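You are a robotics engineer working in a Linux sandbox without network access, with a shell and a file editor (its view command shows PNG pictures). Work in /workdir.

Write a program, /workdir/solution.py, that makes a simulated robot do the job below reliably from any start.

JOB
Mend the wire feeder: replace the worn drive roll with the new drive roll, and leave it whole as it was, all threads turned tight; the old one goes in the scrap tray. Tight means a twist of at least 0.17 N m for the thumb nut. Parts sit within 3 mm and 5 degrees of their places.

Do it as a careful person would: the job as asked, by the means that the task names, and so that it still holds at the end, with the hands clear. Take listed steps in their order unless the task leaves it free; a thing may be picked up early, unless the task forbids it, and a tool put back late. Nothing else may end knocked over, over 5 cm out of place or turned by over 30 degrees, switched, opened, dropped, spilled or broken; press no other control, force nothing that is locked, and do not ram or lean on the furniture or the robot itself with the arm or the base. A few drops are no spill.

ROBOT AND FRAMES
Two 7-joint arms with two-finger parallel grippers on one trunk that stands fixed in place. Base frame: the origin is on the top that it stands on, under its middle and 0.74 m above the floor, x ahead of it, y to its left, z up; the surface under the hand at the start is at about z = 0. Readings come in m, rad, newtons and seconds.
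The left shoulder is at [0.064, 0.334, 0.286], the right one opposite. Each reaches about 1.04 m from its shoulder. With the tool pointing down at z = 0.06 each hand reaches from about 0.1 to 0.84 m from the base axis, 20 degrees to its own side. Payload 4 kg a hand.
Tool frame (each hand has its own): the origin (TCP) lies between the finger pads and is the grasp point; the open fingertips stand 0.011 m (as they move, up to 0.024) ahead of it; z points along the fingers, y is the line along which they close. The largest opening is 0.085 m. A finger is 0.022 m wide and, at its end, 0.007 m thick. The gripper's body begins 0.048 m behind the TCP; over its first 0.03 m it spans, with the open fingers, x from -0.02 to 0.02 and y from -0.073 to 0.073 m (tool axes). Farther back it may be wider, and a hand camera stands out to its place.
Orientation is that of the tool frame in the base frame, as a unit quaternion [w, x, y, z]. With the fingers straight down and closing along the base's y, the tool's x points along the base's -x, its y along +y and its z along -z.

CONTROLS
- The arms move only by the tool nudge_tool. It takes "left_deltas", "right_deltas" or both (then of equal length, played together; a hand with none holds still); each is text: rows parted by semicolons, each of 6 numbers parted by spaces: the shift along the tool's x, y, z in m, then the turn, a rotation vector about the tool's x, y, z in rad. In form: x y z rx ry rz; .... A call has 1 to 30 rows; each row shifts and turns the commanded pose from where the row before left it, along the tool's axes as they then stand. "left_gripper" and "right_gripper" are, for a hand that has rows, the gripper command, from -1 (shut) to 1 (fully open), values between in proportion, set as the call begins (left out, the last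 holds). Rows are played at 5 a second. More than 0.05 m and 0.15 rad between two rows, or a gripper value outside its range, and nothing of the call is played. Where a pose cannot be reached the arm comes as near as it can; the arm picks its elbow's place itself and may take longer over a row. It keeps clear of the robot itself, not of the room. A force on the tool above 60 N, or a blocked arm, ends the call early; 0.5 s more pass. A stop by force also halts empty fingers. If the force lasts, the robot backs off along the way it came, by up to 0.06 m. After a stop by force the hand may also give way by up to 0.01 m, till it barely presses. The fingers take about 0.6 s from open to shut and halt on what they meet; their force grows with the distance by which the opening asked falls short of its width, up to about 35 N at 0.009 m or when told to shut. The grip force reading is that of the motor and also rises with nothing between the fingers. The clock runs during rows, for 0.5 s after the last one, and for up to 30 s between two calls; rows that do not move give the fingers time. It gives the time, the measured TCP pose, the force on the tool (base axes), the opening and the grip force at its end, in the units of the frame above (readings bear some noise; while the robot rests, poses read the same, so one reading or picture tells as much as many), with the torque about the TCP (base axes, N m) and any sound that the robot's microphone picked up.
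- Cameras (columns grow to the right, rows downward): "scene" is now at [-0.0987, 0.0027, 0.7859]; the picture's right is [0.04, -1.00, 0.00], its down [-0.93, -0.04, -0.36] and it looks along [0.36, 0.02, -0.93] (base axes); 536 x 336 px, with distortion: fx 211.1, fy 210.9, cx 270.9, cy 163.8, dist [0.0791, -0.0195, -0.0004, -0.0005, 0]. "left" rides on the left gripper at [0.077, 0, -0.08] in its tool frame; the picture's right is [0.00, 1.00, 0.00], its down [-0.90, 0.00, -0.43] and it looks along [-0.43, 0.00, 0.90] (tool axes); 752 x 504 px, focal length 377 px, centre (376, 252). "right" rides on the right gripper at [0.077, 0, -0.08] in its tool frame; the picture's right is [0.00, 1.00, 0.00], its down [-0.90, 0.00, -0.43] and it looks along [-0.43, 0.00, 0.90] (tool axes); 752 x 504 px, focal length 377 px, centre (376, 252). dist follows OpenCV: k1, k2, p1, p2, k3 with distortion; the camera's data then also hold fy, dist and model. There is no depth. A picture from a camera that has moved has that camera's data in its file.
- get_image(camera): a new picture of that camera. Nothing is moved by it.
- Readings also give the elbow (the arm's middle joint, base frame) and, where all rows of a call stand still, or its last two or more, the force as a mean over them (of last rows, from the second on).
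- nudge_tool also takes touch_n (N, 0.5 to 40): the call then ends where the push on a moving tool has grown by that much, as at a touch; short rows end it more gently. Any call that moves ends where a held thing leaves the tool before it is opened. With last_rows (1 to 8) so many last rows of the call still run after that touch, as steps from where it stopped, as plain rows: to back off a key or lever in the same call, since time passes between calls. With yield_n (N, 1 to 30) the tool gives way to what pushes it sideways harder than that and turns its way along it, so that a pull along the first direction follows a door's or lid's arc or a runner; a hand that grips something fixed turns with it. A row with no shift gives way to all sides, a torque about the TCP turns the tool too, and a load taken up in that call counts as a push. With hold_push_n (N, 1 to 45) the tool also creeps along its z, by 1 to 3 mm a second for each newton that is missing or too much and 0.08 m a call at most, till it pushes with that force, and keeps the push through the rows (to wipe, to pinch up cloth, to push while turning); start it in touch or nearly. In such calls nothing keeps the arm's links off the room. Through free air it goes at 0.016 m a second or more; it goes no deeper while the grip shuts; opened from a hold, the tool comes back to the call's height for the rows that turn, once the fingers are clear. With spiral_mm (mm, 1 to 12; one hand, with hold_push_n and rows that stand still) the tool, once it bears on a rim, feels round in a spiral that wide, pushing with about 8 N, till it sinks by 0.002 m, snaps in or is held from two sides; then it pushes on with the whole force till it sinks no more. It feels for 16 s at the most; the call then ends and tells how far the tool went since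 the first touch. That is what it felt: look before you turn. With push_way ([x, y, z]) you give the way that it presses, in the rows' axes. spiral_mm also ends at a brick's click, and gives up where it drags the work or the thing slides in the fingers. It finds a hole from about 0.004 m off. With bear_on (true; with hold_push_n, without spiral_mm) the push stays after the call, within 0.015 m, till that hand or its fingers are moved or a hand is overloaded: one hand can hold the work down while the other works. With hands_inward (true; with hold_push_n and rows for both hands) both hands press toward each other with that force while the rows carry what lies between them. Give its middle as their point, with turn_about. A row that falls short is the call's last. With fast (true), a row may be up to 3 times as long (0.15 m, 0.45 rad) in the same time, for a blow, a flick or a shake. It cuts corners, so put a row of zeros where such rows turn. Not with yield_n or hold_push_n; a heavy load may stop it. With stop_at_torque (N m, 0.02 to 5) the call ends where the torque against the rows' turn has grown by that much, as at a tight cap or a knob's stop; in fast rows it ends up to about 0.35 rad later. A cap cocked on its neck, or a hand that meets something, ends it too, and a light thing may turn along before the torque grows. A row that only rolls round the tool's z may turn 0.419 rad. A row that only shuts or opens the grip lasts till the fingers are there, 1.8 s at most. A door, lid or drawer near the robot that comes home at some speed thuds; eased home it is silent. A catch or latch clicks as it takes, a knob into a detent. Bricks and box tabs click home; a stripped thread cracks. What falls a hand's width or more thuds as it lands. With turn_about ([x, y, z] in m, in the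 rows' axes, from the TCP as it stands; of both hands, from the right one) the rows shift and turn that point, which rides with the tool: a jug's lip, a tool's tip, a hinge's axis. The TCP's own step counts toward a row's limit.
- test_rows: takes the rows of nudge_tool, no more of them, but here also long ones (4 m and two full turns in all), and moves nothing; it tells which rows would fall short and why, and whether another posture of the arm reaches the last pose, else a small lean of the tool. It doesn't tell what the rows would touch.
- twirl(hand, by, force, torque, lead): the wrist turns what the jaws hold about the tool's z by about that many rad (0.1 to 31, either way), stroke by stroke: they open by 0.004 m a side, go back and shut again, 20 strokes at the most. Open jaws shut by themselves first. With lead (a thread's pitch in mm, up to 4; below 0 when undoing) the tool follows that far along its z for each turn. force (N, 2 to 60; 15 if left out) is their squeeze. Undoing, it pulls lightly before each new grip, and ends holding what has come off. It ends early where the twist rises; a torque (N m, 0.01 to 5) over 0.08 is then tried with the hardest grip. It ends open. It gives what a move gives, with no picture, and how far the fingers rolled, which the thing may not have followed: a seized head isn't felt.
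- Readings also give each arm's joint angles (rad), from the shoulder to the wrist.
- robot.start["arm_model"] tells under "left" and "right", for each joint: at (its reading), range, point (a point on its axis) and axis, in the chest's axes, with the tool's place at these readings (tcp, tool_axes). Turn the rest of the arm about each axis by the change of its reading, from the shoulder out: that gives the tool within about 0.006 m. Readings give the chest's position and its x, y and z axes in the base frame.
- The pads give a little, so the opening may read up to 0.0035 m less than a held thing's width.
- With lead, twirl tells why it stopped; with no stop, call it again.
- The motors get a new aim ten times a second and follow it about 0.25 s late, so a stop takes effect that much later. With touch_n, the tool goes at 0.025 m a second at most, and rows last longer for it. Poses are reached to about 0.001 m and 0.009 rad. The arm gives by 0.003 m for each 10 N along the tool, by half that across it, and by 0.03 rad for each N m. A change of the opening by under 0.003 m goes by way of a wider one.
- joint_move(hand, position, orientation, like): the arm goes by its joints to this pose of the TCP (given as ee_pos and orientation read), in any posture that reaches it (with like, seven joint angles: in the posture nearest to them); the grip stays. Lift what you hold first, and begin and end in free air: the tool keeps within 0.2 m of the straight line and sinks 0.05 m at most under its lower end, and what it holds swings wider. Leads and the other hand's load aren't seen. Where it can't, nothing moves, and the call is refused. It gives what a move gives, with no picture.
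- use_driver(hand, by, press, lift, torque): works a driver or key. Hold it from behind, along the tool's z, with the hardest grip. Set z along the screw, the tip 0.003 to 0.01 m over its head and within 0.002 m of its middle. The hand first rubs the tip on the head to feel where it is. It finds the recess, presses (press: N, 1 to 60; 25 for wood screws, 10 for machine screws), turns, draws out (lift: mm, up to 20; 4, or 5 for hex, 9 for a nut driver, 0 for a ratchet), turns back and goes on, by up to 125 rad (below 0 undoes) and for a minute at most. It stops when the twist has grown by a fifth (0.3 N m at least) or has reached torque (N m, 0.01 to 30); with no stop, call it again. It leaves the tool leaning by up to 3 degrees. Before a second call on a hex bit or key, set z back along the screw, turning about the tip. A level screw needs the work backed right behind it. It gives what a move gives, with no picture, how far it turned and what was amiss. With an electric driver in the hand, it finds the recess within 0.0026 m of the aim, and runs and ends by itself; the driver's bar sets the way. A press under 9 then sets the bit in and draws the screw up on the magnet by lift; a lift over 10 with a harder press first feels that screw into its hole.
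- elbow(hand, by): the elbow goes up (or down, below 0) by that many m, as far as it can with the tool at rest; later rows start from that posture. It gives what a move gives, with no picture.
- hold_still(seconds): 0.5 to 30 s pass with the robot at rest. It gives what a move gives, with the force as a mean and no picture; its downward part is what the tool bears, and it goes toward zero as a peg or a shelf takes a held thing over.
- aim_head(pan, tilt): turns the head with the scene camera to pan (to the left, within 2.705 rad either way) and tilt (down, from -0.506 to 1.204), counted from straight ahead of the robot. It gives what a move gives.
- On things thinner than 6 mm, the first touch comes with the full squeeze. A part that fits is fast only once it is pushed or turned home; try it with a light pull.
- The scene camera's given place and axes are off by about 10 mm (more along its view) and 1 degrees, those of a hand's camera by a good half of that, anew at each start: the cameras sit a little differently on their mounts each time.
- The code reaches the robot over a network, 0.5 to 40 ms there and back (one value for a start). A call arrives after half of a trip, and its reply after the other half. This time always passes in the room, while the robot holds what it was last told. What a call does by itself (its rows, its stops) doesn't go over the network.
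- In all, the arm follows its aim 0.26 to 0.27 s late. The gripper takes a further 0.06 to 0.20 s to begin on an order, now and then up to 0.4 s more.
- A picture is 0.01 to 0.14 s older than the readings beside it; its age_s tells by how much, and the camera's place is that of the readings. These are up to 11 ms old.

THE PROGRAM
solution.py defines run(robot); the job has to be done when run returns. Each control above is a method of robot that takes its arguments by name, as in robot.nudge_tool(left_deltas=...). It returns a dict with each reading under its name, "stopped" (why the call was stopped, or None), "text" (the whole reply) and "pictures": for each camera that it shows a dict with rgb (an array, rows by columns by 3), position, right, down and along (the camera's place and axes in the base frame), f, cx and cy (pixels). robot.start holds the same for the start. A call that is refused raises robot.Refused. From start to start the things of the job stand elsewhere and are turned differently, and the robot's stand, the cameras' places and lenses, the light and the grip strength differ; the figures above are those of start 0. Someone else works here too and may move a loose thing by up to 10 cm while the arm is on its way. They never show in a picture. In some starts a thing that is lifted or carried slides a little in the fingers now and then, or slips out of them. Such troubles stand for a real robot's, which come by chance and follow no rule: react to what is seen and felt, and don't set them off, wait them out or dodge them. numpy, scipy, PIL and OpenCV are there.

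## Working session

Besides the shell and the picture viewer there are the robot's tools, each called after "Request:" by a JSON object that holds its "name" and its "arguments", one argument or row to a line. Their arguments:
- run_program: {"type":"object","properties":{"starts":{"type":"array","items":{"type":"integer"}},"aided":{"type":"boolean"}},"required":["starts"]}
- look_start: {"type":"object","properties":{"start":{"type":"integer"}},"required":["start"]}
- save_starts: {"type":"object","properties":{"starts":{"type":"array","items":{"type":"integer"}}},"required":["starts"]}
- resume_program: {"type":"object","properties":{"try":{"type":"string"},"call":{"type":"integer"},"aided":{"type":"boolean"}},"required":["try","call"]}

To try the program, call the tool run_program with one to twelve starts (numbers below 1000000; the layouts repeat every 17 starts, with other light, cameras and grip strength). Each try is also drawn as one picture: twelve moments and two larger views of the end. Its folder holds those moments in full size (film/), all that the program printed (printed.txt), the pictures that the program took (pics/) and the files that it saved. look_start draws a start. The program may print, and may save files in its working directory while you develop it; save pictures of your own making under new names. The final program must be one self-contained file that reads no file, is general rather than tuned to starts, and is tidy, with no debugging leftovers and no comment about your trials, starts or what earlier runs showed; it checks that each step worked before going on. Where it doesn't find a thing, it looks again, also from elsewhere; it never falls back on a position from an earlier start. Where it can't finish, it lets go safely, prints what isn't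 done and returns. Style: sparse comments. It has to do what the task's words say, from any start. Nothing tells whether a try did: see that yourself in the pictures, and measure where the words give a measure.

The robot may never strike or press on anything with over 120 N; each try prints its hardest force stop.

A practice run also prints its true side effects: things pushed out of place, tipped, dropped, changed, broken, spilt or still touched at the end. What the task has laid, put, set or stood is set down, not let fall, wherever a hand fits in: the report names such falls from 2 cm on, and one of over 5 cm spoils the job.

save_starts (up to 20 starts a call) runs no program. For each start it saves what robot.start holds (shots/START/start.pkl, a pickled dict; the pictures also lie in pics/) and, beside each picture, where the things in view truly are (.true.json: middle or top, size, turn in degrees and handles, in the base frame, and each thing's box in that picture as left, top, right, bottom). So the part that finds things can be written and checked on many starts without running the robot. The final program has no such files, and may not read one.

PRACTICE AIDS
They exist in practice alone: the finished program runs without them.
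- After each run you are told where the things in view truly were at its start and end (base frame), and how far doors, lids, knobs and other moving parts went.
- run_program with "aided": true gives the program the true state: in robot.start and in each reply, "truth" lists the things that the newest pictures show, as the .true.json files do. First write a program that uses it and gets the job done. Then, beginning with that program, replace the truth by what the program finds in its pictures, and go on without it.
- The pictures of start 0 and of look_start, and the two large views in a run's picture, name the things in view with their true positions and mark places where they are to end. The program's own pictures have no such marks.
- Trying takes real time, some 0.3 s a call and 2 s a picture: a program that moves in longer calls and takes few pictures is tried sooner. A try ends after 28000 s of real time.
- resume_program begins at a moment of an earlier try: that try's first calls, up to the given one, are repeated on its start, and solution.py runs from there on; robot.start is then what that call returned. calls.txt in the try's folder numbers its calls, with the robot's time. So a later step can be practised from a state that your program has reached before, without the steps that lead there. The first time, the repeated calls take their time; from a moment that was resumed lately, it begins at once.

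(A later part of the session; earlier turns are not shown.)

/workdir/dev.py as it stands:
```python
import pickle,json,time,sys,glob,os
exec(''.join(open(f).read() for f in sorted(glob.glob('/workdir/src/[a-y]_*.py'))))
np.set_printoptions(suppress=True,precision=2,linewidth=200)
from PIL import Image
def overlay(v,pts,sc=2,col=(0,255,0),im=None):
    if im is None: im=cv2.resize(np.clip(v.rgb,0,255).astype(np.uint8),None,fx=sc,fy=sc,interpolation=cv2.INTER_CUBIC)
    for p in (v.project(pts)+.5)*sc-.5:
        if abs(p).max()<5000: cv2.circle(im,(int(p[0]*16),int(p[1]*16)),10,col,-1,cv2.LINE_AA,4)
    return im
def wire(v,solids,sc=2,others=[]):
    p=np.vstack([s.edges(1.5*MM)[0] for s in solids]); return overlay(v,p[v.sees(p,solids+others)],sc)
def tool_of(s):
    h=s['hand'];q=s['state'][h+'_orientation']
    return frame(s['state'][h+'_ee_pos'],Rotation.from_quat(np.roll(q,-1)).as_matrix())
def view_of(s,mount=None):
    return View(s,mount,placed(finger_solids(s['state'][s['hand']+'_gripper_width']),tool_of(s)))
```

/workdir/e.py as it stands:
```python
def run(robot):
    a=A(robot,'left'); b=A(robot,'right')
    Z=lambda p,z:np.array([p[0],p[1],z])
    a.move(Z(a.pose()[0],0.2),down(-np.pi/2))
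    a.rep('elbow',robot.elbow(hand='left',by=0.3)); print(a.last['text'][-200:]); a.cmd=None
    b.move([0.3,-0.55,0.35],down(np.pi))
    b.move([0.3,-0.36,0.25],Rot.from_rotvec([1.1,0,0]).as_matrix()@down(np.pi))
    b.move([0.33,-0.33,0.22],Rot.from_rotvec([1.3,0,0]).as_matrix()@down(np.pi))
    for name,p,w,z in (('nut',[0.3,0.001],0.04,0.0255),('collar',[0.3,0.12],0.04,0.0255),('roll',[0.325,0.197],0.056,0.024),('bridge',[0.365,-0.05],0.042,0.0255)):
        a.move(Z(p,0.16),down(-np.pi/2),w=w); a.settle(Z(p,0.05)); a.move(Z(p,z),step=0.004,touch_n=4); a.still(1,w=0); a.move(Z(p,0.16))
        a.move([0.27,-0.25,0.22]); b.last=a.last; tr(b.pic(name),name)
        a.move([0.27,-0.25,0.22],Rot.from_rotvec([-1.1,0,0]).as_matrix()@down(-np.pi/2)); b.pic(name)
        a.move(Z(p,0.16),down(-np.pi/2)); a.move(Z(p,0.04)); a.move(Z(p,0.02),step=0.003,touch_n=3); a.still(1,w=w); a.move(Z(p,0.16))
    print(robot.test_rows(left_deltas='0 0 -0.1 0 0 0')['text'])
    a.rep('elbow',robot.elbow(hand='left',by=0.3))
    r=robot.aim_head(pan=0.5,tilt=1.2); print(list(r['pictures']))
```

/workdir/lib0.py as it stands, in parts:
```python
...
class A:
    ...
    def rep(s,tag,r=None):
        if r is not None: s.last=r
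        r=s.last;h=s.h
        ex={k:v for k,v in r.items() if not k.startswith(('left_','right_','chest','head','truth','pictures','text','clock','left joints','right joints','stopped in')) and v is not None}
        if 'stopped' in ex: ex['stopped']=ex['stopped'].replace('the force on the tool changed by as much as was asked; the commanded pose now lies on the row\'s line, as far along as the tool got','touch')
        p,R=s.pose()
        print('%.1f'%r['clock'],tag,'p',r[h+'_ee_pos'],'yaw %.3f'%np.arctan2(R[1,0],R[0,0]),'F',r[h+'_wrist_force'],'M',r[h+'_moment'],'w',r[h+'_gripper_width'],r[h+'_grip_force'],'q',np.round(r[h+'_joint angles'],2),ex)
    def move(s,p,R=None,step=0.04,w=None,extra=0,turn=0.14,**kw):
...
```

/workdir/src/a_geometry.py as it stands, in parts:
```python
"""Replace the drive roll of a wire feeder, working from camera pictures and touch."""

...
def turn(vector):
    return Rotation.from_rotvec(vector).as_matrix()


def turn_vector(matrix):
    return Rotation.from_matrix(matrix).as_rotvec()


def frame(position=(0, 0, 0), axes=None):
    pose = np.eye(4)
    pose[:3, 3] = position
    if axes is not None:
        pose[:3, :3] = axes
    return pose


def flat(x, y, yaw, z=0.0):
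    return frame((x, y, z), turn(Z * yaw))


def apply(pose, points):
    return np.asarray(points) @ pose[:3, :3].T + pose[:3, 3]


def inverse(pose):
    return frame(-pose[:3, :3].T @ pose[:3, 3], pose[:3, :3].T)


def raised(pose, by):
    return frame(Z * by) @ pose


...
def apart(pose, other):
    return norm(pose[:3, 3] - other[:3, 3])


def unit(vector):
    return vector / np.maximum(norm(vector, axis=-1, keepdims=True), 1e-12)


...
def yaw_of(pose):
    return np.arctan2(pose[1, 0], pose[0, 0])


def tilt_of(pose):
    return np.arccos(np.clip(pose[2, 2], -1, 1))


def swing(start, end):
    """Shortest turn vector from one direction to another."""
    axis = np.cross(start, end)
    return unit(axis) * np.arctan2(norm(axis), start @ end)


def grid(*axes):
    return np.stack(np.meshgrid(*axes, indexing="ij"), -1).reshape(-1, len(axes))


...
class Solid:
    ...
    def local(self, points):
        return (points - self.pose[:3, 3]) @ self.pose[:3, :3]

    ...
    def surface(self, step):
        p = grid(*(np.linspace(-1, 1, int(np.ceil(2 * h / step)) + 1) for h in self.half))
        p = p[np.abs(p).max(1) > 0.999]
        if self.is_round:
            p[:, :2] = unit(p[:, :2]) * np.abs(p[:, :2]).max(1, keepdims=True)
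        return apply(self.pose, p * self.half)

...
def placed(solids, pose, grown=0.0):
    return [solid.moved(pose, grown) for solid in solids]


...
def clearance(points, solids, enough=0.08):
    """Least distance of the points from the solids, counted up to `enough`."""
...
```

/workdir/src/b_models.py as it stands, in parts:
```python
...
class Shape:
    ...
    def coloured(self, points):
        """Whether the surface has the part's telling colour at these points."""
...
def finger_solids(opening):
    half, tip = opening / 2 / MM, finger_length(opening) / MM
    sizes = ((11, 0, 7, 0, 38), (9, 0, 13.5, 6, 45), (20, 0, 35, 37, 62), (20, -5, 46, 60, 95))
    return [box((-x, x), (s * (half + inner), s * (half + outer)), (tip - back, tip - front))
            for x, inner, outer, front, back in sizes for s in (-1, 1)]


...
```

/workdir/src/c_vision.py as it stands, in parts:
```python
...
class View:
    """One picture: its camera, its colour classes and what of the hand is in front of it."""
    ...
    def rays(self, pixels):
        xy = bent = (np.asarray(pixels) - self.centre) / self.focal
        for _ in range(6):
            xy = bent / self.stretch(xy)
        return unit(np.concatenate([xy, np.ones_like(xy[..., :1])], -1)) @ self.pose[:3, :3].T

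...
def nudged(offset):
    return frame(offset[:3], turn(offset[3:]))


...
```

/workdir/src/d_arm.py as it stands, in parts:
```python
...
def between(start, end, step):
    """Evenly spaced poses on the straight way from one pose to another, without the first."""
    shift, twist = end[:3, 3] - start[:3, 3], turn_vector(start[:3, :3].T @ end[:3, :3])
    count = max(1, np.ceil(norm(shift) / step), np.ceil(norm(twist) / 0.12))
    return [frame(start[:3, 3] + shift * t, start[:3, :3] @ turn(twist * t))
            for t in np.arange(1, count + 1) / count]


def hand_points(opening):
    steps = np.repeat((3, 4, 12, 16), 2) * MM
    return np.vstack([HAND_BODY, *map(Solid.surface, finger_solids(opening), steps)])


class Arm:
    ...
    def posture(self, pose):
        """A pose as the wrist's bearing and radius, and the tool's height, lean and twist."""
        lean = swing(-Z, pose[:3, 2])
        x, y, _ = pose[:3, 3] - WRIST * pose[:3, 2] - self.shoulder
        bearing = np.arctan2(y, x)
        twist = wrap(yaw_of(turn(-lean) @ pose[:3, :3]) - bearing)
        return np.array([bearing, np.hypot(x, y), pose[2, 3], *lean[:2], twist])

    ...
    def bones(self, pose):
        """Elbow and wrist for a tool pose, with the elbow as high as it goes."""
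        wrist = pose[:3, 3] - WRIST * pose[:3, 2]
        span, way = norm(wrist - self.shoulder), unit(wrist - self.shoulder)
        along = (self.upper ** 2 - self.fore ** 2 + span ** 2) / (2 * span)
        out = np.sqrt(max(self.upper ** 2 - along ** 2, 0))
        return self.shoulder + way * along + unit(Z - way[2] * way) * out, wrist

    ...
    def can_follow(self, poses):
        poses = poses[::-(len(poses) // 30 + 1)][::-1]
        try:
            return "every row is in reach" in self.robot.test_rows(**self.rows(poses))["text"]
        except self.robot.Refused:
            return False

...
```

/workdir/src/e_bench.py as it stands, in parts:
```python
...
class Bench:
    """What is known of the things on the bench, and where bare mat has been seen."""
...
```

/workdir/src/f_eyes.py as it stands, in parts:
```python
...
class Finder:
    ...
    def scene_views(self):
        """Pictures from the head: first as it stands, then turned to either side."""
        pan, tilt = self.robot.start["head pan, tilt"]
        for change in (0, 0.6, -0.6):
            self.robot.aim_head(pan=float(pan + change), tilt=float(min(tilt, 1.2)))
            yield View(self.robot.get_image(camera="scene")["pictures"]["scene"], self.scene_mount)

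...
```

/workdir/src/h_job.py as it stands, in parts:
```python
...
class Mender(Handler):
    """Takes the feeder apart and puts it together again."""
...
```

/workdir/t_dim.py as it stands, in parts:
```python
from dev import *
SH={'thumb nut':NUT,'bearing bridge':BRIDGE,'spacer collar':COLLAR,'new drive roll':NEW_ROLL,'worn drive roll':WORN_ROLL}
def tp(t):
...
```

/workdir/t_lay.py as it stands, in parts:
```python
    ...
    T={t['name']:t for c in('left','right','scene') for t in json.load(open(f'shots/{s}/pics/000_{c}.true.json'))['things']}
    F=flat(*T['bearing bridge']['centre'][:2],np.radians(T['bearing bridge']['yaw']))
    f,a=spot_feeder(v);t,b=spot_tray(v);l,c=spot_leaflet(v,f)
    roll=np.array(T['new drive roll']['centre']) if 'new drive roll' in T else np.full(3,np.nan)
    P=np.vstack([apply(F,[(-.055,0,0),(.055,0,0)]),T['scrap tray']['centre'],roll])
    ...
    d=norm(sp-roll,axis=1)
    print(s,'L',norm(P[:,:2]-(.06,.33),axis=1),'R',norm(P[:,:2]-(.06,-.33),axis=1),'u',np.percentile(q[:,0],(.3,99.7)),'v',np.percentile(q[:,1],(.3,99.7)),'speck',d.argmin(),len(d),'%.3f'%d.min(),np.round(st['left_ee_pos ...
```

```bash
    def lookouts(self, part):
        """Pictures in which to seek a part: round its last place, at hints, then all over."""
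        if part.pose is not None:
            point, views = part.pose[:3, 3], []
            for distance in (0.26, 0.26, 0.3, 0.42):
                view = self.look_at(point, distance, views, part)
                views += [view] if view else []
                yield view
        while self.hints:
            yield self.look_at(self.hints.pop(0), 0.3)
        for scene in self.scene_views():
            for point in self.specks(scene)[:3]:
                yield self.look_at(point, 0.3)
        for point in self.bench.cells[10::20, ::25][self.bench.bare[10::20, ::25]]:
            yield self.look_at(point, 0.4)

    def find(self, part):
        part.lost, dismissed = True, []
        for view in filter(None, self.lookouts(part)):
            clues = self.bench.clues(part, view)
            for clue in clues[:3]:
                if sum(norm(clue - other) < 0.02 for other in dismissed) < 2:
                    if self.examine(part, clue):
                        return
                    dismissed.append(clue)
        raise Stuck(f"the {part.name} was not found")

    def find_tray(self):
        def guesses():
            if self.bench.tray is not None:
                yield self.bench.tray
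            for scene in self.scene_views():
                yield spot_tray(scene)[0]

        for guess in guesses():
            views = []
            while guess is not None and len(views) < 3:
                views.append(self.look_at(guess[:3, 3], 0.3, views))
                if views[-1] is None:
                    break
                pose, merit = spot_tray(views[-1])
                if merit > 0.85 and apart(pose, guess) < 0.04:
                    self.bench.tray = pose
                    return
                guess = pose if merit > 0.6 else guess
        raise Stuck("the scrap tray was not found")


EOF
cat > src/g_hands.py <<'EOF'
# ---------------------------------------------------------------- picking and placing

APPROACH = 0.022
HOVER = 0.05


def deepest_bite(shape):
    """How far the fingertips may reach past the part's middle and still clear its support."""
    return min(shape.foot - 1.4 * MM, 8.5 * MM)


def holds(part):
    """Ways to hold a part, as (cost, its pose in the tool's frame, its width between the pads)."""
    shape = part.shape
    if shape.is_round:
        sides = [(turn(Z * yaw), shape.width) for yaw in np.arange(36) * np.pi / 18]
        pitches = np.radians([0, 15, 25, 35, 45, 55, 70, 90, 110, 125])
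    else:
        sides = [(turn(Z * yaw) @ turn(X * roll), 2 * shape.band if roll else shape.width)
                 for yaw in (0, np.pi) for roll in (0, np.pi / 2, -np.pi / 2)]
        pitches = np.radians([0, 15, 30])
    for (side, width), pitch in product(sides, np.unique([pitches, -pitches])):
        axes = side @ pointing_down(0) @ turn(Y * pitch)
        if (part.pose[:3, :3] @ axes)[2, 2] > -0.53:
            continue
        askew = np.arccos(np.clip(-axes[2, 2], -1, 1))
        bites = {deepest_bite(shape), min(deepest_bite(shape), 4.5 * MM), 1.5 * MM}
        for bite, aside in product(bites, (0, -5 * MM, 5 * MM)):
            cost = 6 * askew + 2 * (askew > 0.1) + (deepest_bite(shape) - bite + abs(aside)) * 600
            yield cost, frame((aside, 0, finger_length(width) - bite), axes.T), width


class Handler(Finder):
    """Picks parts up and sets them down. `hold` is the held part's pose in the tool's frame."""

    def hover_over(self, part):
        """Choose a grasp and go to just before it; returns the hold, the width and the opening."""
        arm, solids, options, hands = self.arm, self.obstacles(part), [], {}
        ranked = []
        for cost, hold, width in holds(part):
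            cost += 0.5 * arm.effort(part.pose @ inverse(hold))
            ranked.append((cost, cost, hold, width))
        for cost, hold, width in cheapest(ranked):
            grasp = part.pose @ inverse(hold)
            for opening in (width, width + 14 * MM, width + 7 * MM):
                if opening not in hands:
                    hands[opening] = hand_points(opening)
                if arm.room(grasp, hands[opening], solids) < 0.6 * MM:
                    if opening == width:
                        break
                elif opening > width:
                    room = min(arm.room(backed(grasp, back), hands[opening], solids)
                               for back in (6 * MM, APPROACH, HOVER))
                    cramped = max(6 * MM - room, 0) * 700 + (width + 14 * MM - opening) * 400
                    options.append((cost + cramped if room > MM else np.inf, hold, width, opening))
            if len(options) > 70:
                break
        for hold, width, opening in cheapest(options):
            grasp = part.pose @ inverse(hold)
            if self.travel(backed(grasp, HOVER), [grasp], opening):
                return hold, width, opening
        raise Stuck(f"the hand cannot get at the {part.name}")

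    def grasp(self, part):
        """Close the fingers on a part, wherever it lies by now."""
        arm = self.arm
        for _ in range(6):
            least = SURE
            if part.lost:
                self.find(part)
                least = 0.8 * LIKELY
            hold, width, opening = self.hover_over(part)
            planned = part.pose
            if not self.confirm(part, self.look(), least) or apart(planned, part.pose) > 6 * MM:
                continue
            pin = self.bench.pin_under(part.pose)
            if pin:
                part.pose[:2, 3] = (part.pose[:2, 3] + pin.pose[:2, 3]) / 2
            grasp = part.pose @ inverse(hold)
            arm.line(backed(grasp, APPROACH), 0.7 * MM)
            if not arm.feel(grasp, 4, 4 * MM) or apart(arm.pose, grasp) < 2 * MM:
                arm.grip(0)
                if -4.5 * MM < arm.opening - width < 2.5 * MM:
                    self.held, self.hold = part, inverse(arm.pose) @ part.pose
                    self.hold[1, 3] = 0
                    return
                arm.grip(opening)
            arm.line(backed(grasp, HOVER))
            part.lost = True
        raise Stuck(f"the {part.name} could not be gripped")

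    def lift(self):
        """Raise the held part off its pin or its support; False if something holds it back."""
        arm, part = self.arm, self.held
        top = 0.1 if self.bench.pin_under(part.pose) else part.pose[2, 3] + 0.02
        target = raised(arm.aim, top + part.shape.foot - (arm.aim @ self.hold)[2, 3])
        for force in (5, 7, 7):
            if not arm.feel(target, force, 3 * MM):
                arm.aim = arm.pose
                self.check_grip()
                return True
            if part.shape is NUT:
                break
        return False

    def check_grip(self):
        if self.arm.opening < 5 * MM:
            raise Slipped(f"the {self.held.name} slipped out of the fingers")

    def check_hold(self):
        """See how the part sits in the fingers now; True if it is held deep and square."""
        self.check_grip()
        part, tool, view = self.held, self.arm.pose, self.look()
        others = self.bench.solids(part)
        for spread, least in (((0.3, 0.3, 4, 0, 100, 0), SURE), ((4, 0.3, 6, 0, 350, 0), 0.4)):
            pose, merit = fit_part(part.shape, [view], tool @ self.hold, np.array(spread) * MM,
                                   others, tool[:3, :3])
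            if merit > least:
                self.hold = inverse(tool) @ pose
                break
        bite = finger_length(part.shape.width) - self.hold[2, 3]
        return (merit > LIKELY and tilt_of(self.hold) > np.pi - 0.09 and abs(self.hold[0, 3]) < 2.5 * MM
                and bite > deepest_bite(part.shape) - 4 * MM)

    def forget_held(self):
        """After a slip: the part is somewhere under the hand."""
        if self.held:
            point = (self.arm.pose @ self.hold)[:3, 3]
            fall = depth(self.bench.solids(self.held), point, -Z[None])[0]
            self.held.pose, self.held.lost = frame(point - Z * np.clip(fall - 0.01, 0, point[2])), True
            self.held = None

    def release(self, clear=APPROACH):
        """Open the fingers and draw them back from the part."""
        arm, part = self.arm, self.held
        part.put(arm.pose @ self.hold)
        self.held = None
        arm.grip(arm.opening + 12 * MM)
        arm.line(backed(arm.aim, clear))

    def layings(self, spots):
        """Tool poses that lay the held part on one of the spots, as upright as can be, best first."""
        arm, shape, options = self.arm, self.held.shape, []
        fingers, body = hand_points(arm.opening), apply(self.hold, shape.points)
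        for yaw, outward in product(np.arange(16) * np.pi / 8, (0, 0.15, 0.3, 0.45, 0.6, 0.8, -0.3)):
            axis = pointing_down(yaw) @ self.hold[:3, 2]
            righting = swing(-axis if shape.reversible and axis[2] < 0 else axis, Z)
            amounts = {min(norm(righting), most) for most in (0.6, 0.75, 0.96)}
            for amount, (cost, spot) in product(amounts, spots):
                axes = arm.leaning(spot, outward) @ turn(unit(righting) * amount) @ pointing_down(yaw)
                low_part, low_finger = (body @ axes[2]).min(), (fingers @ axes[2]).min()
                x, y, _ = spot - axes @ self.hold[:3, 3]
                pose = frame((x, y, spot[2] - min(low_part, low_finger)), axes)
                tilt, drop = tilt_of(pose @ self.hold), max(low_part - low_finger, 0)
                tilt = min(tilt, np.pi - tilt) if shape.reversible else tilt
                if drop < 9 * MM:
                    options.append((cost + 0.5 * arm.effort(pose) + 8 * tilt + 300 * drop, pose))
        return cheapest(options)

    def set_down(self, spots):
        """Lay the held part on one of the (cost, point) spots and let go of it."""
        arm, solids, taken = self.arm, self.obstacles(), []
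        points = np.vstack([self.hand(), hand_points(arm.opening + 14 * MM)])
        for pose, in self.layings(spots):
            if len(taken) > 3:
                break
            if any(apart(pose, other) < 0.04 for other in taken):
                continue
            hover = raised(pose, APPROACH)
            if arm.room(raised(pose, 10 * MM), points, solids) > 9 * MM and self.travel(hover, [pose]):
                self.check_grip()
                touched = arm.feel(raised(pose, -8 * MM), 3, 3 * MM)
                if touched and arm.pose[2, 3] < pose[2, 3] + 10 * MM:
                    self.release()
                    return
                arm.line(hover)
                taken.append(pose)
        raise Stuck(f"there is no place to lay the {self.held.name}")

    def park(self):
        """Lay the held part on free mat, near by and well within reach."""
        part, arm = self.held, self.arm
        spots = self.bench.free_spots(part)
        costs = (6 * norm(spots - arm.aim[:3, 3] * (1, 1, 0), axis=1)
                 + ((norm((spots - arm.shoulder)[:, :2], axis=1) - 0.48) / 0.16) ** 4)
        chosen = []
        for i in np.argsort(costs):
            if len(chosen) < 10 and all(norm(spots[i] - spot) > 0.045 for _, spot in chosen):
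                chosen.append((costs[i], spots[i]))
        self.set_down(chosen)
        self.check_lying(part, 0.0)

    def check_lying(self, part, floor):
        """See where and how a part has come to lie."""
        upright = tilt_of(part.pose) < 0.9
        part.put(flat(*part.pose[:2, 3], yaw_of(part.pose), floor + part.shape.foot))
        self.arm.line(backed(self.arm.aim, HOVER - APPROACH))
        if not (upright and self.confirm(part, self.look())):
            self.find(part)


EOF
cat > src/h_job.py <<'EOF'
# ---------------------------------------------------------------- the job

STROKE = 2.1
PITCH = 1 * MM
THREAD = 6 * MM
TIGHT, WELL_TIGHT = 0.2, 0.3


class Mender(Handler):
    """Takes the feeder apart and puts it together again."""

    def survey(self):
        """Find the things from the head, choose the working hand and measure the feeder."""
        bench = self.bench
        for scene in self.scene_views():
            bench.feeder, merit = spot_feeder(scene)
            if merit > 0.7:
                break
        else:
            raise Stuck("the feeder was not found")
        self.lay_out(scene)
        bench.arms.sort(key=self.awkwardness)
        self.rest_idle_arm()
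        rough = bench.feeder
        self.measure_feeder()
        shift = frame((bench.feeder - rough)[:3, 3])
        self.scene_mount[:] = inverse(scene.given) @ shift @ scene.given
        self.lay_out(scene)
        bench.note(scene)
        self.hints = self.specks(scene)[:5]

    def lay_out(self, scene):
        bench = self.bench
        bench.wall = spot_wall(scene, bench.feeder)
        bench.tray, bench.leaflet = (pose if merit > 0.65 else None for pose, merit in
                                     (spot_tray(scene), spot_leaflet(scene, bench.feeder)))
        for part in bench.parts[:-1]:
            part.put(bench.seat(part))

    def awkwardness(self, arm):
        return max(abs(norm((nut.pose[:3, 3] - arm.shoulder)[:2]) - 0.46) for nut in self.bench.nuts)

    def rest_idle_arm(self):
        working, idle = self.bench.arms
        self.bench.arms.reverse()
        options = []
        for bearing, radius in product(np.arange(0.4, 2.3, 0.15), (0.26, 0.32)):
            bearing *= np.sign(idle.shoulder[1])
            twist = np.clip(idle.posture(idle.aim)[5], -2, 2)
            pose = idle.pose_in((bearing, radius, 0.36, 0, 0, twist))
            to_wall = -apply(inverse(self.bench.wall), pose[:3, 3])[1]
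            options.append((abs(abs(bearing) - 1.7) + 20 * max(0.2 - to_wall, 0), pose))
        moved = any(self.travel(pose) for pose, in cheapest(options))
        self.bench.arms.reverse()
        if not moved:
            raise Stuck("the other arm cannot be moved out of the way")

    def measure_feeder(self):
        """Look at the feeder from several sides to place it and the hand's camera exactly."""
        bench, arm, views = self.bench, self.arm, []
        while len(views) < 3:
            views.append(self.look_at(apply(bench.feeder, Z * 0.05), 0.33, views))
            if views[-1] is None:
                break
            pose, merit = spot_feeder(views[-1])
            if merit > 0.8:
                shift = frame((pose - bench.feeder)[:3, 3])
                bench.leaflet = None if bench.leaflet is None else shift @ bench.leaflet
                self.place_feeder(pose)
                break
        fitted = [(part.shape, part.seat) for part in (*bench.nuts, bench.bridge)]
        views = []
        for height in (0.16, 0.2):
            first = np.sign(arm.posture(arm.aim)[5])
            for twist, along in ((2.0, 0), (0.7, -0.05), (-0.7, 0.05), (-2.0, 0)):
                pose = self.hanging(apply(bench.feeder, (along, 0, height)), first * twist)
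                if arm.room(pose, self.hand(), self.obstacles()) > 8 * MM and self.travel(pose):
                    views.append(self.look())
            if len(views) >= 3:
                mount, pose, agreement = calibrate(views, *rough_mount(views, bench.feeder), fitted)
                if agreement > 0.7:
                    arm.mount[:] = mount
                    self.place_feeder(pose)
                    return
        raise Stuck("the feeder could not be measured")

    def place_feeder(self, pose):
        self.bench.feeder = pose
        for part in self.bench.parts[:-1]:
            part.put(self.bench.seat(part))

    def hanging(self, point, twist):
        """The tool pointing down at a point, with the wrist rolled by so much from its middle."""
        x, y, _ = point - self.arm.shoulder
        return frame(point, pointing_down(np.arctan2(y, x) + twist))

    def stroke_range(self, nut, point):
        """The widest run of wrist rolls over a nut in which the hand meets nothing."""
        twists = np.linspace(-STROKE, STROKE, 29)
        points, solids = HAND_BODY, self.obstacles(nut)
        runs, _ = ndimage.label([self.arm.room(self.hanging(point, twist), points, solids) > 8 * MM
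                                 for twist in twists])
        if not runs.any():
            raise Stuck(f"there is no room to turn the {nut.name}")
        return twists[runs == 1 + np.bincount(runs)[1:].argmax()][[0, -1]]

    def rolling(self, point, twist):
        """Poses that roll the wrist to a twist while the tool goes to a point."""
        start, present = self.arm.aim[:3, 3], self.arm.posture(self.arm.aim)[5]
        count = max(np.ceil(abs(twist - present) / ROLL_STEP), np.ceil(norm(point - start) / (0.3 * MM)), 1)
        return [self.hanging(start + (point - start) * t, present + (twist - present) * t)
                for t in np.arange(1, count + 1) / count]

    def regrip(self, point, twist):
        """Let go of the nut, roll the wrist back and take hold again; returns the idle load."""
        arm = self.arm
        level = frame((*arm.aim[:2, 3], point[2]), arm.aim[:3, :3])
        arm.play([level], NUT.width + 9 * MM)
        arm.go(self.rolling(point, twist) + [self.hanging(point, twist)], MM)
        idle = arm.reading("mean force")[2]
        arm.grip(0)
        if not -4.5 * MM < arm.opening - NUT.width < 2.5 * MM:
            raise Slipped("the thumb nut is not between the fingers")
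        return idle

    def unscrew(self, nut):
        """Turn the gripped nut loose, stroke by stroke, until a light pull takes it off."""
        arm = self.arm
        point = np.r_[nut.pose[:2, 3], arm.pose[2, 3]]
        highest = point[2] + max(nut.seat[2, 3] + THREAD - nut.pose[2, 3], 0)
        first, last = self.stroke_range(nut, point)
        for _ in range(int(75 / (last - first + 0.1))):
            idle = self.regrip(point, first)
            risen = point + Z * PITCH * (last - first) / (2 * np.pi)
            pulled = self.hanging(risen + Z * 2 * MM, last)
            arm.play(self.rolling(risen, last) + [pulled] * 5)
            point[2] = min(risen[2], highest)
            if arm.reading("mean force")[2] > idle - 2 and self.lift():
                self.hold = frame(self.hold[:3, 3] * Z, pointing_down(0))
                return
        self.release()
        raise Stuck(f"the {nut.name} does not come loose")

    def screw_on(self, nut):
        """Run the gripped nut down its stud and tighten it; True once it is tight."""
        arm = self.arm
        point = arm.aim[:3, 3].copy()
        lowest = nut.seat[2, 3] + finger_length(NUT.width) - deepest_bite(NUT)
        last, first = self.stroke_range(nut, point)
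        for _ in range(int(65 / (first - last + 0.1))):
            lead = PITCH * (arm.posture(arm.aim)[5] - last) / (2 * np.pi)
            met = not arm.play(self.rolling(point - Z * lead, last), stop_at_torque=0.12)
            point = np.r_[self.bench.seat(nut)[:2, 3], lowest]
            if met or arm.reading("moment")[2] > 0.1:
                self.regrip(point, min(max(arm.posture(arm.aim)[5], last + 1.2), first))
                if self.tighten():
                    return True
            self.regrip(point, first)
        return False

    def tighten(self):
        arm, strongest = self.arm, 0
        for count in range(12):
            arm.play([arm.aim @ frame(axes=turn(Z * (0.1 if strongest < TIGHT else 0.05)))])
            torque = arm.twist_felt()
            if torque > WELL_TIGHT or (count > 3 and torque < 0.07):
                break
            strongest = max(strongest, torque)
        return torque > TIGHT

    def take(self, part):
        """Grip a part and raise it; True if it is then held square."""
        self.grasp(part)
        if part.shape is NUT and self.bench.pin_under(part.pose):
            self.unscrew(part)
        elif not self.lift():
            self.lay_back()
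            raise Slipped(f"the {part.name} is jammed")
        return self.check_hold()

    def lay_back(self):
        """Lower the held part onto whatever is under it, and let go."""
        part = self.held
        self.arm.feel(raised(self.arm.aim, -self.arm.aim[2, 3]), 4, 4 * MM)
        self.release(HOVER)
        part.lost = True

    def persist(self, part, action):
        """Repeat an action on a part until it has worked, picking the part up after a slip."""
        for _ in range(10):
            try:
                if action(part):
                    return
            except Slipped as reason:
                print(f"Trying again: {reason}.")
                self.forget_held()
        raise Stuck(f"the {part.name} did not get to its place")

    def set_aside(self, part):
        if part.lost:
            self.find(part)
        if part.pose[2, 3] > 0.025 or apart(part.pose, self.bench.feeder) < 0.08:
            self.take(part)
            self.park()
        return part.pose[2, 3] < 0.025

    def scrap(self, part):
        self.find_tray()
        if not self.take(part):
            self.park()
            return False
        for _ in range(3):
            places = product((0, -0.025, 0.025), (0, -0.012, 0.012))
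            spots = [(20 * np.hypot(x, y), apply(self.bench.tray, (x, y, TRAY_FLOOR))) for x, y in places]
            if self.set_down(spots, self.tray_stayed):
                self.check_lying(part, TRAY_FLOOR)
                return self.bench.in_tray(part)
            self.find_tray()
        self.park()
        return False

    def tray_stayed(self):
        view, tray = self.look(), self.bench.tray
        inner = apply(tray, np.vstack([outline(60, 45, 4), outline(64, 49, 22)]))
        hiding = placed(self.held.shape.solids, self.arm.pose @ self.hold, 2 * MM)
        inner = inner[view.sees(inner, hiding + self.bench.arms[1].solids())]
        return len(inner) < 8 or view.shows("orange", inner).mean() > 0.75

    def insert(self, part):
        """Lower the held part over its pin; True if it went all the way down."""
        arm, shape, seat = self.arm, part.shape, self.bench.seat(part)
        if shape is NUT:
            seat = raised(seat, THREAD)
            start = self.stroke_range(part, seat[:3, 3] + Z * self.hold[2, 3])[1]
            yaws = [yaw_of(self.hanging(seat[:3, 3], start - back)) for back in (0, 0.5)]
        else:
            yaws = yaw_of(seat) + np.array([0, np.pi]) + np.pi / 2 * shape.is_round
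        rise = (0.076 if shape.is_round and shape is not NUT else 0.086) + shape.foot - seat[2, 3]

        def tool_at(yaw):
            axes = pointing_down(yaw)
            if not shape.is_round:
                axes = turn(swing(axes @ self.hold[:3, 2], Z)) @ axes
            return frame(seat[:3, 3] - axes @ self.hold[:3, 3], axes)

        for yaw, in cheapest([(arm.effort(tool_at(yaw)), yaw) for yaw in yaws]):
            if self.travel(raised(tool_at(yaw), rise + 0.02), [tool_at(yaw)]):
                break
        else:
            raise Stuck(f"the hand cannot bring the {part.name} to its place")
        slack = 1.4 * MM if shape is NUT else 2.5 * MM
        for _ in range(2):
            if not self.check_hold():
                return False
            home = tool_at(yaw)
            arm.line(raised(home, rise + 4 * MM), 0.5 * MM)
            arm.feel(raised(home, -4 * MM), 5)
            if arm.pose[2, 3] > home[2, 3] + max(slack, rise - 3 * MM):
                arm.play([arm.aim] * 3, hold_push_n=8, spiral_mm=4)
                arm.aim = arm.pose
                arm.feel(raised(arm.aim, home[2, 3] - 4 * MM - arm.aim[2, 3]), 5)
            if arm.pose[2, 3] < home[2, 3] + slack:
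                return True
            arm.feel(raised(arm.aim, home[2, 3] + rise + 0.02 - arm.aim[2, 3]), 12, 3 * MM)
            arm.aim = arm.pose
        return False

    def is_seated(self, part, view):
        seat = self.bench.seat(part)
        pose, merit = fit_part(part.shape, [view], seat, (0.2 * MM, 0.2 * MM, 3 * MM, 0, 0, 0),
                               self.bench.solids(part))
        part.pose, part.lost = seat, merit < LIKELY or apart(pose, seat) > 2.5 * MM
        if part.lost:
            self.find(part)
        return apart(part.pose, seat) < 2.5 * MM and tilt_of(part.pose) < 0.05

    def fit(self, part):
        arm = self.arm
        if not (self.take(part) and self.insert(part)):
            self.park()
            return False
        fast = True
        if part.shape is NUT:
            arm.play([raised(arm.aim, -1.2 * MM)])
            fast = self.screw_on(part)
        self.release(HOVER + 0.01)
        return self.is_seated(part, self.look()) and fast

    def leave(self):
        """Put down what is held and take the hand away."""
        if self.held:
            try:
                self.lay_back()
            except Slipped:
                self.held = None
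        if self.bench.wall is not None:
            self.look_at(apply(self.bench.feeder, Z * 0.05), 0.3)

    def steps(self):
        bench, task = self.bench, partial(partial, self.persist)
        stack = [*bench.nuts, bench.bridge, bench.collar]
        return [("find the feeder", self.survey),
                ("find the new roll", partial(self.find, bench.new_roll)),
                *((f"take off the {part.name}", task(part, self.set_aside)) for part in stack),
                ("lay the worn roll in the scrap tray", task(bench.worn_roll, self.scrap)),
                *((f"fit the {part.name}", task(part, self.fit))
                  for part in (bench.new_roll, *stack[::-1]))]


def run(robot):
    mender = Mender(robot)
    steps = mender.steps()
    try:
        while steps:
            steps[0][1]()
            steps.pop(0)
        print("The feeder is mended.")
    except (Stuck, robot.Refused) as reason:
        print(f"Stopped: {reason}. Not done: {'; '.join(name for name, _ in steps)}.")
    try:
        mender.leave()
    except (Stuck, robot.Refused) as reason:
        print(f"The hand could not be taken away: {reason}.")
EOF
python3 - <<'EOF'
s=open('/workdir/src/a_geometry.py').read()
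s=s.replace('from itertools import product','from functools import partial\nfrom itertools import product')
open('/workdir/src/a_geometry.py','w').write(s)
s=open('/workdir/src/c_vision.py').read()
s=s.replace('def calibrate(views, mount, feeder, fitted, feeder_known):','def calibrate(views, mount, feeder, fitted):').replace(", and the feeder's place unless known, to"," and the feeder's place to").replace('np.array([0.01, 0.01, 0.05]) * (not feeder_known)]','0.01, 0.01, 0.05]')
open('/workdir/src/c_vision.py','w').write(s)
s=open('/workdir/src/d_arm.py').read()
s=s.replace('''    def go(self, poses, tolerance=np.inf):''','''    def go(self, poses, tolerance=np.inf, opening=None):''').replace('self.play(poses + [target]) and','self.play(poses + [target], opening) and').replace('''            poses = between(self.aim, target, 0.02)
''','''            poses, opening = between(self.aim, target, 0.02), None
''')
open('/workdir/src/d_arm.py','w').write(s)
s=open('/workdir/src/g_hands.py').read()
old=s[s.index('    def set_down('):s.index('    def park(')]
new='''    def set_down(self, spots, still_there=None):
        """Lay the held part on one of the (cost, point) spots, unless a last look says not to."""
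        arm, solids, taken = self.arm, self.obstacles(), []
        points = np.vstack([self.hand(), hand_points(arm.opening + 14 * MM)])
        for pose, in self.layings(spots):
            if len(taken) > 3:
                break
            if any(apart(pose, other) < 0.02 for other in taken):
                continue
            hover = raised(pose, HOVER if still_there else APPROACH)
            if arm.room(raised(pose, 10 * MM), points, solids) > 9 * MM and self.travel(hover, [pose]):
                self.check_grip()
                if still_there and not still_there():
                    return False
                touched = arm.feel(raised(pose, -8 * MM), 3, 3 * MM)
                if touched and arm.pose[2, 3] < pose[2, 3] + 10 * MM:
                    self.release()
                    return True
                arm.line(hover)
                taken.append(pose)
        raise Stuck(f"there is no place to lay the {self.held.name}")

'''
s=s.replace(old,new).replace('def release(self, clear=APPROACH):','def release(self, clear=HOVER):').replace('''        self.arm.line(backed(self.arm.aim, HOVER - APPROACH))
''','')
open('/workdir/src/g_hands.py','w').write(s)
EOF
sed -i 's/calibrate(V\[1:\],m,f,fitted,False)/calibrate(V[1:],m,f,fitted)/' t_cal.py; python3 -c "import dev" && cat src/[a-y]_*.py | wc
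```

```text
   1650    8807   73780
```

```bash
cd /workdir && cat > mock.py <<'EOF'
from dev import *
import traceback
COL={'brass':(190,160,80),'red':(150,40,45),'orange':(170,85,35),'blue':(35,80,175),'rust':(92,70,60),None:(140,143,152)}
SH={'thumb nut':NUT,'bearing bridge':BRIDGE,'spacer collar':COLLAR,'new drive roll':NEW_ROLL,'worn drive roll':WORN_ROLL}
class P:
    def __init__(s,sh,pose,ang=0): s.sh,s.pose,s.ang=sh,pose,ang
class Mock:
    class Refused(Exception): pass
    def __init__(s,n,slip=0,seed=0,move=False):
        s.start=pickle.load(open(f'shots/{n}/start.pkl','rb'));s.rng=np.random.default_rng(seed+n*100);s.slip=slip;s.move=move
        T={t['name']:t for c in('left','right','scene') for t in json.load(open(f'shots/{n}/pics/000_{c}.true.json'))['things']}
        f=lambda k,z=0:flat(*T[k]['centre'][:2],np.radians(T[k]['yaw']),z)
        s.F=F=f('bearing bridge');s.T=f('scrap tray');s.L=f('leaflet')@frame((0,-.0965,0))
        s.parts=[P(NUT,F@frame((x,0,.0876)),12*np.pi) for x in(.055,-.055)]+[P(BRIDGE,raised(F,.0715)),P(COLLAR,raised(F,.06)),P(WORN_ROLL,raised(F,.048)),P(NEW_ROLL,f('new drive roll',.006))]
        s.A={h:Arm(s,h) for h in('left','right')};s.cmd={h:a.pose for h,a in s.A.items()};s.w={h:.085 for h in s.A}
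        s.mount=nudged(np.r_[s.rng.normal(0,.003,3),s.rng.normal(0,.006,3)]);s.held=None;s.t=0;s.calls=s.pics=0;s.fz=s.mz=0;s.minroom=1;s.notes=[]
    def solids(s): return [TABLE]+MAST+placed(FEEDER,s.F)+placed(TRAY,s.T)+placed(LEAFLET[:1],s.L)+placed(WALL,s.F@frame(Y*.46))+[a.solids()[0] for a in s.A.values()]
    def psol(s,but): return [x for p in s.parts if p is not but for x in placed(p.sh.solids,p.pose)]
    def rep(s,stopped=None):
        s.calls+=1;r={'stopped':stopped,'clock':s.t,'text':''}
        for h,a in s.A.items():
            c=s.cmd[h];r.update({h+'_ee_pos':c[:3,3].round(4),h+'_orientation':np.roll(Rotation.from_matrix(c[:3,:3]).as_quat(),1).round(3),h+'_gripper_width':s.w[h],h+'_elbow':a.bones(c)[0],h+'_joint angles':[0]*6+[-a.roll_sense*a.posture(c)[5]],h+'_mean force':[0,0,s.fz],h+'_wrist_force':[0,0,s.fz],h+'_moment':[0,0,s.mz],h+'_grip_force':0})
        return r
    def hold_still(s,seconds): s.t+=seconds;return s.rep()
    def aim_head(s,pan,tilt): return s.rep()
    def elbow(s,hand,by): return s.rep()
    def test_rows(s,**k): s.calls+=1;return {'text':'every row is in reach'}
    def floor(s,p,pose):
        l=apply(inverse(s.F),pose[:3,3])
        if tilt_of(pose)<.1 and norm([abs(l[0])-.055*(p.sh is NUT),l[1]])<.002: return {NUT:.0936,BRIDGE:.0715,COLLAR:.06}.get(p.sh,.048)
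    def drop(s,p,rand=False):
        z=s.floor(p,p.pose)
        if z is not None:
            l=apply(inverse(s.F),p.pose[:3,3]);p.pose=s.F@frame((.055*np.sign(l[0])*(p.sh is NUT),0,z-min(p.ang,12*np.pi)/2/np.pi*1e-3));return
        if rand:
            while 1:
                q=flat(*(p.pose[:2,3]+s.rng.normal(0,.05,2)),s.rng.uniform(0,7))@frame(axes=turn(X*s.rng.choice([0,np.pi/2,np.pi])))
                q[2,3]-=apply(q,p.sh.points)[:,2].min()
                if clearance(apply(q,p.sh.points),s.solids()[1:]+s.psol(p))>.006: break
            p.pose=q;return
        t=tilt_of(p.pose);a=p.pose[:3,2];lim=(.6,2.3) if p.sh is NUT else (1.1,2.04)
        new=Z if t<lim[0] else -Z if t>lim[1] else unit(a*(1,1,0))
        p.pose=frame(p.pose[:3,3],turn(swing(a,new))@p.pose[:3,:3])
        p.pose[2,3]+=.004*(np.abs(apply(inverse(s.T),p.pose[:3,3])[:2])<(.07,.055)).all()-apply(p.pose,p.sh.points)[:,2].min()
    def nudge_tool(s,touch_n=None,stop_at_torque=None,**k):
        h='left' if 'left_deltas' in k else 'right';rows=np.array([r.split() for r in k[h+'_deltas'].split(';')],float)
        assert len(rows)<=30
        for r in rows: assert norm(r[:3])<=.05 and (norm(r[3:])<=.15 or norm(r[:3])<.001 and norm(r[3:5])<.01 and abs(r[5])<.419),r
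        s.t+=.5;s.fz=0
        if h+'_gripper' in k:
            w=(k[h+'_gripper']+1)*.0425;s.t+=.4
            if s.held and w>s.w[h]: s.drop(s.held);s.held=None;s.mz=0
            if w<.002 and not s.held:
                for p in s.parts:
                    q=apply(inverse(s.cmd[h])@p.pose,p.sh.points);q=q[(abs(q[:,0])<.011)&(abs(q[:,2]-.005)<.019)&(abs(q[:,1])<s.w[h]/2)]
                    if len(q): s.held=p;s.hold=frame(-Y*(q[:,1].max()+q[:,1].min())/2)@inverse(s.cmd[h])@p.pose;w=np.ptp(q[:,1]);break
            s.w[h]=w
        p=s.held;sol=s.solids()+s.psol(p);hp=hand_points(s.w[h])
        for r in rows:
            n=int(norm(r[:3])/(.0005 if touch_n else .01))+1;s.t+=.2
            for c in between(s.cmd[h],s.cmd[h]@nudged(r),norm(r[:3])/n+1e-9):
                room=clearance(apply(c,hp),sol,.02)
                if not touch_n and norm(r[:3])>.017: s.minroom=min(s.minroom,room)
                if p:
                    z=s.floor(p,c@s.hold)
                    if p.sh is NUT and z and (c@s.hold)[2,3]<z+.003 or p.ang>0:
                        p.ang=max(0,p.ang+turn_vector(s.cmd[h][:3,:3].T@c[:3,:3])[2]*(abs(r[5])>.03));s.mz=.75*max(p.ang-12*np.pi,0)
                    if p.ang>0:
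                        if r[2]<-.001: s.fz=-5;room=-1 if touch_n else room
                    else: room=min(room,(c@s.hold)[2,3]-z+.002*(not touch_n) if z else clearance(apply(c@s.hold,p.sh.points),sol,.02)) if c[2,3]<=s.cmd[h][2,3] else room
                if room<0 and touch_n: return s.rep('touch')
                if room<-.0012: s.notes.append('HIT %.1f at %.0f'%(room*1e3,s.t))
                s.cmd[h]=c
                if p and not p.ang: p.pose=c@s.hold
                if stop_at_torque and s.mz>stop_at_torque: return s.rep('torque')
            if p and not p.ang and norm(r[:3])>.0025 and s.rng.random()<s.slip:
                s.held=None;s.w[h]=0;s.drop(p,True);s.notes.append('slip %s tilt %.1f'%(p.sh.colour+str(int(p.sh.width*1e3)),tilt_of(p.pose)));return s.rep('the held thing left the tool')
        if s.move:
            for name,pose,pts in (('roll',s.parts[-1].pose,NEW_ROLL.points),('tray',s.T,np.vstack([x.surface(.01) for x in TRAY]))):
                if name not in s.notes and apart(s.cmd[h],pose)<.12:
                    sol=[x for x in s.solids()[1:]+s.psol(None) if x.colour!=('blue' if name=='roll' else 'orange')]
                    while 1:
                        q=frame(turn(Z*s.rng.uniform(0,7))[0]*s.rng.uniform(.03,.1))@pose
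                        if clearance(apply(q,pts),sol)>.025: break
                    pose[:]=q;s.notes.append(name)
        return s.rep()
    def get_image(s,camera):
        s.pics+=1
        if camera=='scene': return {'pictures':s.start['pictures']}
        c=s.cmd[camera]@s.A[camera].camera;d=dict(s.start['pictures'][camera],position=c[:3,3],right=c[:3,0],down=c[:3,1],along=c[:3,2])
        t=c@s.mount;H,W=d['rgb'].shape[:2];f=d['f'];eye=t[:3,3]
        px=grid(np.arange(H),np.arange(W))[:,::-1];rays=(unit(np.c_[(px+.5-(d['cx'],d['cy']))/f,np.ones(len(px))])@t[:3,:3].T).reshape(H,W,3)
        zb=np.full((H,W),np.inf);im=np.zeros((H,W,3))+120
        items=[(x,None) for x in s.solids()]+[(x,'f') for x in placed(finger_solids(s.w[camera])[:4],s.cmd[camera])]+[(x,p) for p in s.parts for x in placed(p.sh.solids,p.pose)]
        for i,(x,p) in enumerate(items):
            q=apply(inverse(t)@x.pose,grid(*[(-1,1)]*3)*x.half)
            if (q[:,2]<0).all(): continue
            if (q[:,2]>.01).all():
                q=q[:,:2]/q[:,2:]*f+(d['cx'],d['cy']);lo=q.min(0).astype(int).clip(0);hi=(q.max(0).astype(int)+2).clip(0);sl=np.s_[lo[1]:hi[1],lo[0]:hi[0]]
            else: sl=np.s_[:,:]
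            dd=x.hit(eye,rays[sl]);m=dd<zb[sl]
            if not m.any(): continue
            zb[sl][m]=dd[m]
            if x is TABLE: im[sl][m]=(70,95,128);continue
            w=eye+rays[sl][m]*dd[m][:,None];top=abs(x.local(w)[:,2])>x.half[2]-1e-5
            col=np.array((30,30,33) if p=='f' else COL[x.colour])*(np.where(top,1,.7)*(1 if x.colour else .6+.13*(i%5)))[:,None]
            if isinstance(p,P):
                l=apply(inverse(p.pose),w);col[~p.sh.coloured(l)]=(150,152,162) if p.sh is NEW_ROLL else (70,72,78)
                if p.sh is NEW_ROLL: col[~top]*=.7
                for hx,r in p.sh.holes: col[np.hypot(l[:,0]-hx,l[:,1])<r]*=.3
            im[sl][m]=col
        d['rgb']=np.clip(cv2.GaussianBlur(im,(0,0),.7),0,255).astype(np.uint8);s.last=d['rgb']
        return {'pictures':{camera:d}}
    def verdict(s):
        l=[apply(inverse(s.F),p.pose[:3,3]) for p in s.parts]
        return all(p.ang>12*np.pi+.3 for p in s.parts[:2]) and all(norm(l[i]-(0,0,z))<1e-3 for i,z in((2,.0715),(3,.06),(5,.048))) and (np.abs(apply(inverse(s.T),s.parts[4].pose[:3,3]))<(.05,.035,.011)).all()
if __name__=='__main__':
    kw=eval('dict(%s)'%sys.argv[1])
    if kw.pop('v',0): exec(open('src/z_debug.py').read())
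    for n in sys.argv[2:]:
        m=Mock(int(n),**kw);t=time.time()
        try: run(m)
        except Exception: traceback.print_exc()
        print(n,'OK' if m.verdict() else 'FAIL','sim %.0f cpu %.0f calls %d pics %d room %.0f'%(m.t,time.time()-t,m.calls,m.pics,m.minroom*1e3),m.notes[:8],flush=True)
EOF
cat > src/z_debug.py <<'EOF'


# debug hooks
import pickle, os, time
np.set_printoptions(suppress=True, precision=2, linewidth=250)
LOG = open('calls.log', 'w'); STATE = dict(n=0, t=0.0, pic=0, depth=0)
def brief(x):
    if isinstance(x, Part): return x.name
    if isinstance(x, Shape): return x.colour + '%.0f' % (x.width * 1e3)
    if isinstance(x, View): return 'v%d' % x.id
    if isinstance(x, np.ndarray) and x.shape == (4, 4): return '<%.1f %.1f %.1f y%.1f t%.1f>' % (*x[:3, 3] * 1e3, np.degrees(yaw_of(x)), np.degrees(tilt_of(x)))
    if isinstance(x, np.ndarray) and x.shape == (3,): return '(%.0f %.0f %.0f)' % tuple(x * 1e3)
    if isinstance(x, (float, np.floating)): return '%.3g' % x
    if isinstance(x, (tuple, list)): return '[' + ' '.join(map(brief, x)) + ']' if len(x) < 5 else '..'
    return str(x) if x is None or isinstance(x, (bool, np.bool_, int, np.ndarray)) and np.size(x) < 4 else ''
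def traced(f, enter=False):
    def g(*a, **k):
        head = '  ' * STATE['depth'] + f.__name__ + ' ' + ' '.join(filter(None, map(brief, a)))
        if enter: print('%d %.0f %s' % (STATE['n'], STATE['t'], head), flush=True); STATE['depth'] += 1
        try: r = f(*a, **k)
        except Stuck as e: print('%d %.0f %s !! %r' % (STATE['n'], STATE['t'], head, e)); raise
        finally: STATE['depth'] -= enter
        if r is not None or not enter: print('%d %.0f %s -> %s' % (STATE['n'], STATE['t'], head, brief(r)), brief(a[0].hold) if f.__name__ == 'check_hold' else '', flush=True)
        return r
    return g
for _n in 'find examine take park insert screw_on unscrew find_tray'.split(): setattr(Mender, _n, traced(getattr(Mender, _n), True))
for _n in 'look_at hover_over check_hold tighten is_seated tray_stayed'.split(): setattr(Mender, _n, traced(getattr(Mender, _n)))
Bench.clues = traced(Bench.clues); Arm.twist_felt = traced(Arm.twist_felt)
fit_part, calibrate, spot_feeder, spot_tray, spot_leaflet = map(traced, (fit_part, calibrate, spot_feeder, spot_tray, spot_leaflet))
_vi = View.__init__
def _view(self, picture, *a):
    _vi(self, picture, *a); self.id = STATE['n']
View.__init__ = _view
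class Spy:
    def __init__(s, r): s.r = r; s.start = r.start; s.Refused = r.Refused
    def __reduce__(s): return (dict, ())
    def __getattr__(s, name):
        def call(**k):
            STATE['n'] += 1; t0 = time.time()
            r = getattr(s.r, name)(**k); STATE['t'] = r.get('clock', STATE['t'])
            h = 'right' if 'right_deltas' in k or k.get('hand') == 'right' else 'left'
            o = ' '.join('%s=%s' % (a.replace(h + '_', ''), b.count(';') + 1 if 'deltas' in a else brief(b) or b) for a, b in k.items())
            if h + '_ee_pos' in r:
                o += ' p%s F%s M%s w%.1f q%s e%s %s' % (np.array(r[h + '_ee_pos']) * 1e3, r.get(h + '_mean force', r[h + '_wrist_force']), r[h + '_moment'][2], r[h + '_gripper_width'] * 1e3, np.round(r[h + '_joint angles'], 1), np.round(r[h + '_elbow'], 2), (r['stopped'] or '')[:75])
                o += ''.join(' | %s: %s' % (a, b) for a, b in r.items() if a == 'heard' or 'reach' in a)
            elif name == 'test_rows' and 'every row' not in r['text']: o += ' ' + r['text'][:300]
            print(STATE['n'], '%.1f' % STATE['t'], name[:5], ' '.join(o.split()), file=LOG, flush=True)
            return r
        return call
_persist = Mender.persist
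def persist(self, part, action):
    print('==', STATE['n'], action.__name__, part.name, 'cpu %.0f' % time.process_time(), flush=True)
    if 'Mock' not in globals():
        b = self.bench
        pickle.dump(dict(n=STATE['n'], feeder=b.feeder, tray=b.tray, leaflet=b.leaflet, wall=b.wall, bare=b.bare, parts=[(p.pose, p.lost) for p in b.parts], scene_mount=self.scene_mount,
                         arms=[{k: v for k, v in vars(a).items() if k != 'robot'} for a in b.arms], head=self.robot.start['head pan, tilt']), open('state_%04d.pkl' % STATE['n'], 'wb'))
    return _persist(self, part, action)
Mender.persist = persist
_run = run
def run(robot):
    t0 = time.time(); _run(Spy(robot)); print('real %.0f cpu %.0f sim %.0f' % (time.time() - t0, time.process_time(), STATE['t']))
EOF
export OMP_NUM_THREADS=1 OPENBLAS_NUM_THREADS=1; timeout 500 python3 mock.py v=1 0 2>&1 | cut -c1-170 | head -120
```

```text
7 8 look_at (221 -160 50) 0.33 [] -> v7 
19 20 find new roll
22 24   look_at (325 199 10) 0.3 -> v22 
22 24   clues new roll v22 -> [(326 198 13)] 
22 24   examine new roll (326 198 13)
25 26     look_at (326 198 13) 0.191 [] new roll -> v25 
25 26     clues new roll v25 -> [(326 198 13)] 
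25 26   examine new roll (326 198 13) -> True 
== 25 set_aside first thumb nut cpu 8
25 26 take first thumb nut
27 30   hover_over first thumb nut -> [<0.0 0.0 15.3 y-20.0 t180.0> 0.0247 0.0387] 
31 34   unscrew first thumb nut
69 152   check_hold  -> True <0.1 -0.0 14.9 y0.0 t179.9>
69 152 take first thumb nut -> True 
69 152 park 
== 75 set_aside second thumb nut cpu 14
75 160 take second thumb nut
77 163   hover_over second thumb nut -> [<0.0 0.0 15.3 y-10.0 t180.0> 0.0247 0.0387] 
81 167   unscrew second thumb nut
119 285   check_hold  -> True <0.8 0.0 14.2 y-0.0 t178.9>
119 285 take second thumb nut -> True 
119 285 park 
== 125 set_aside bridge cpu 17
125 293 take bridge
127 297   hover_over bridge -> [<0.0 0.0 20.1 y0.0 t180.0> 0.026 0.04] 
133 304   check_hold  -> True <0.0 -0.0 20.3 y-0.0 t179.9>
133 304 take bridge -> True 
133 304 park 
== 139 set_aside collar cpu 26
139 312 take collar
141 316   hover_over collar -> [<0.0 0.0 19.2 y-10.0 t180.0> 0.022 0.036] 
147 323   check_hold  -> True <1.4 0.0 17.4 y-10.0 t178.1>
147 323 take collar -> True 
147 323 park 
== 153 scrap worn roll cpu 29
153 331 find_tray 
153 331   look_at (212 -407 0) 0.3 [] -> None 
155 331   look_at (212 -407 0) 0.3 [] -> None 
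157 331   look_at (212 -407 0) 0.3 [] -> None 
159 331   look_at (212 -407 0) 0.3 [] -> None 
159 331 find_tray  !! Stuck('the scrap tray was not found')
Stopped: the scrap tray was not found. Not done: lay the worn roll in the scrap tray; fit the new roll; fit the collar; fit the bridge; fit the second thumb nut; fit the 
162 334 look_at (220 -150 50) 0.3 -> v162 
real 51 cpu 52 sim 334
0 FAIL sim 334 cpu 51 calls 138 pics 24 room 17 []
```

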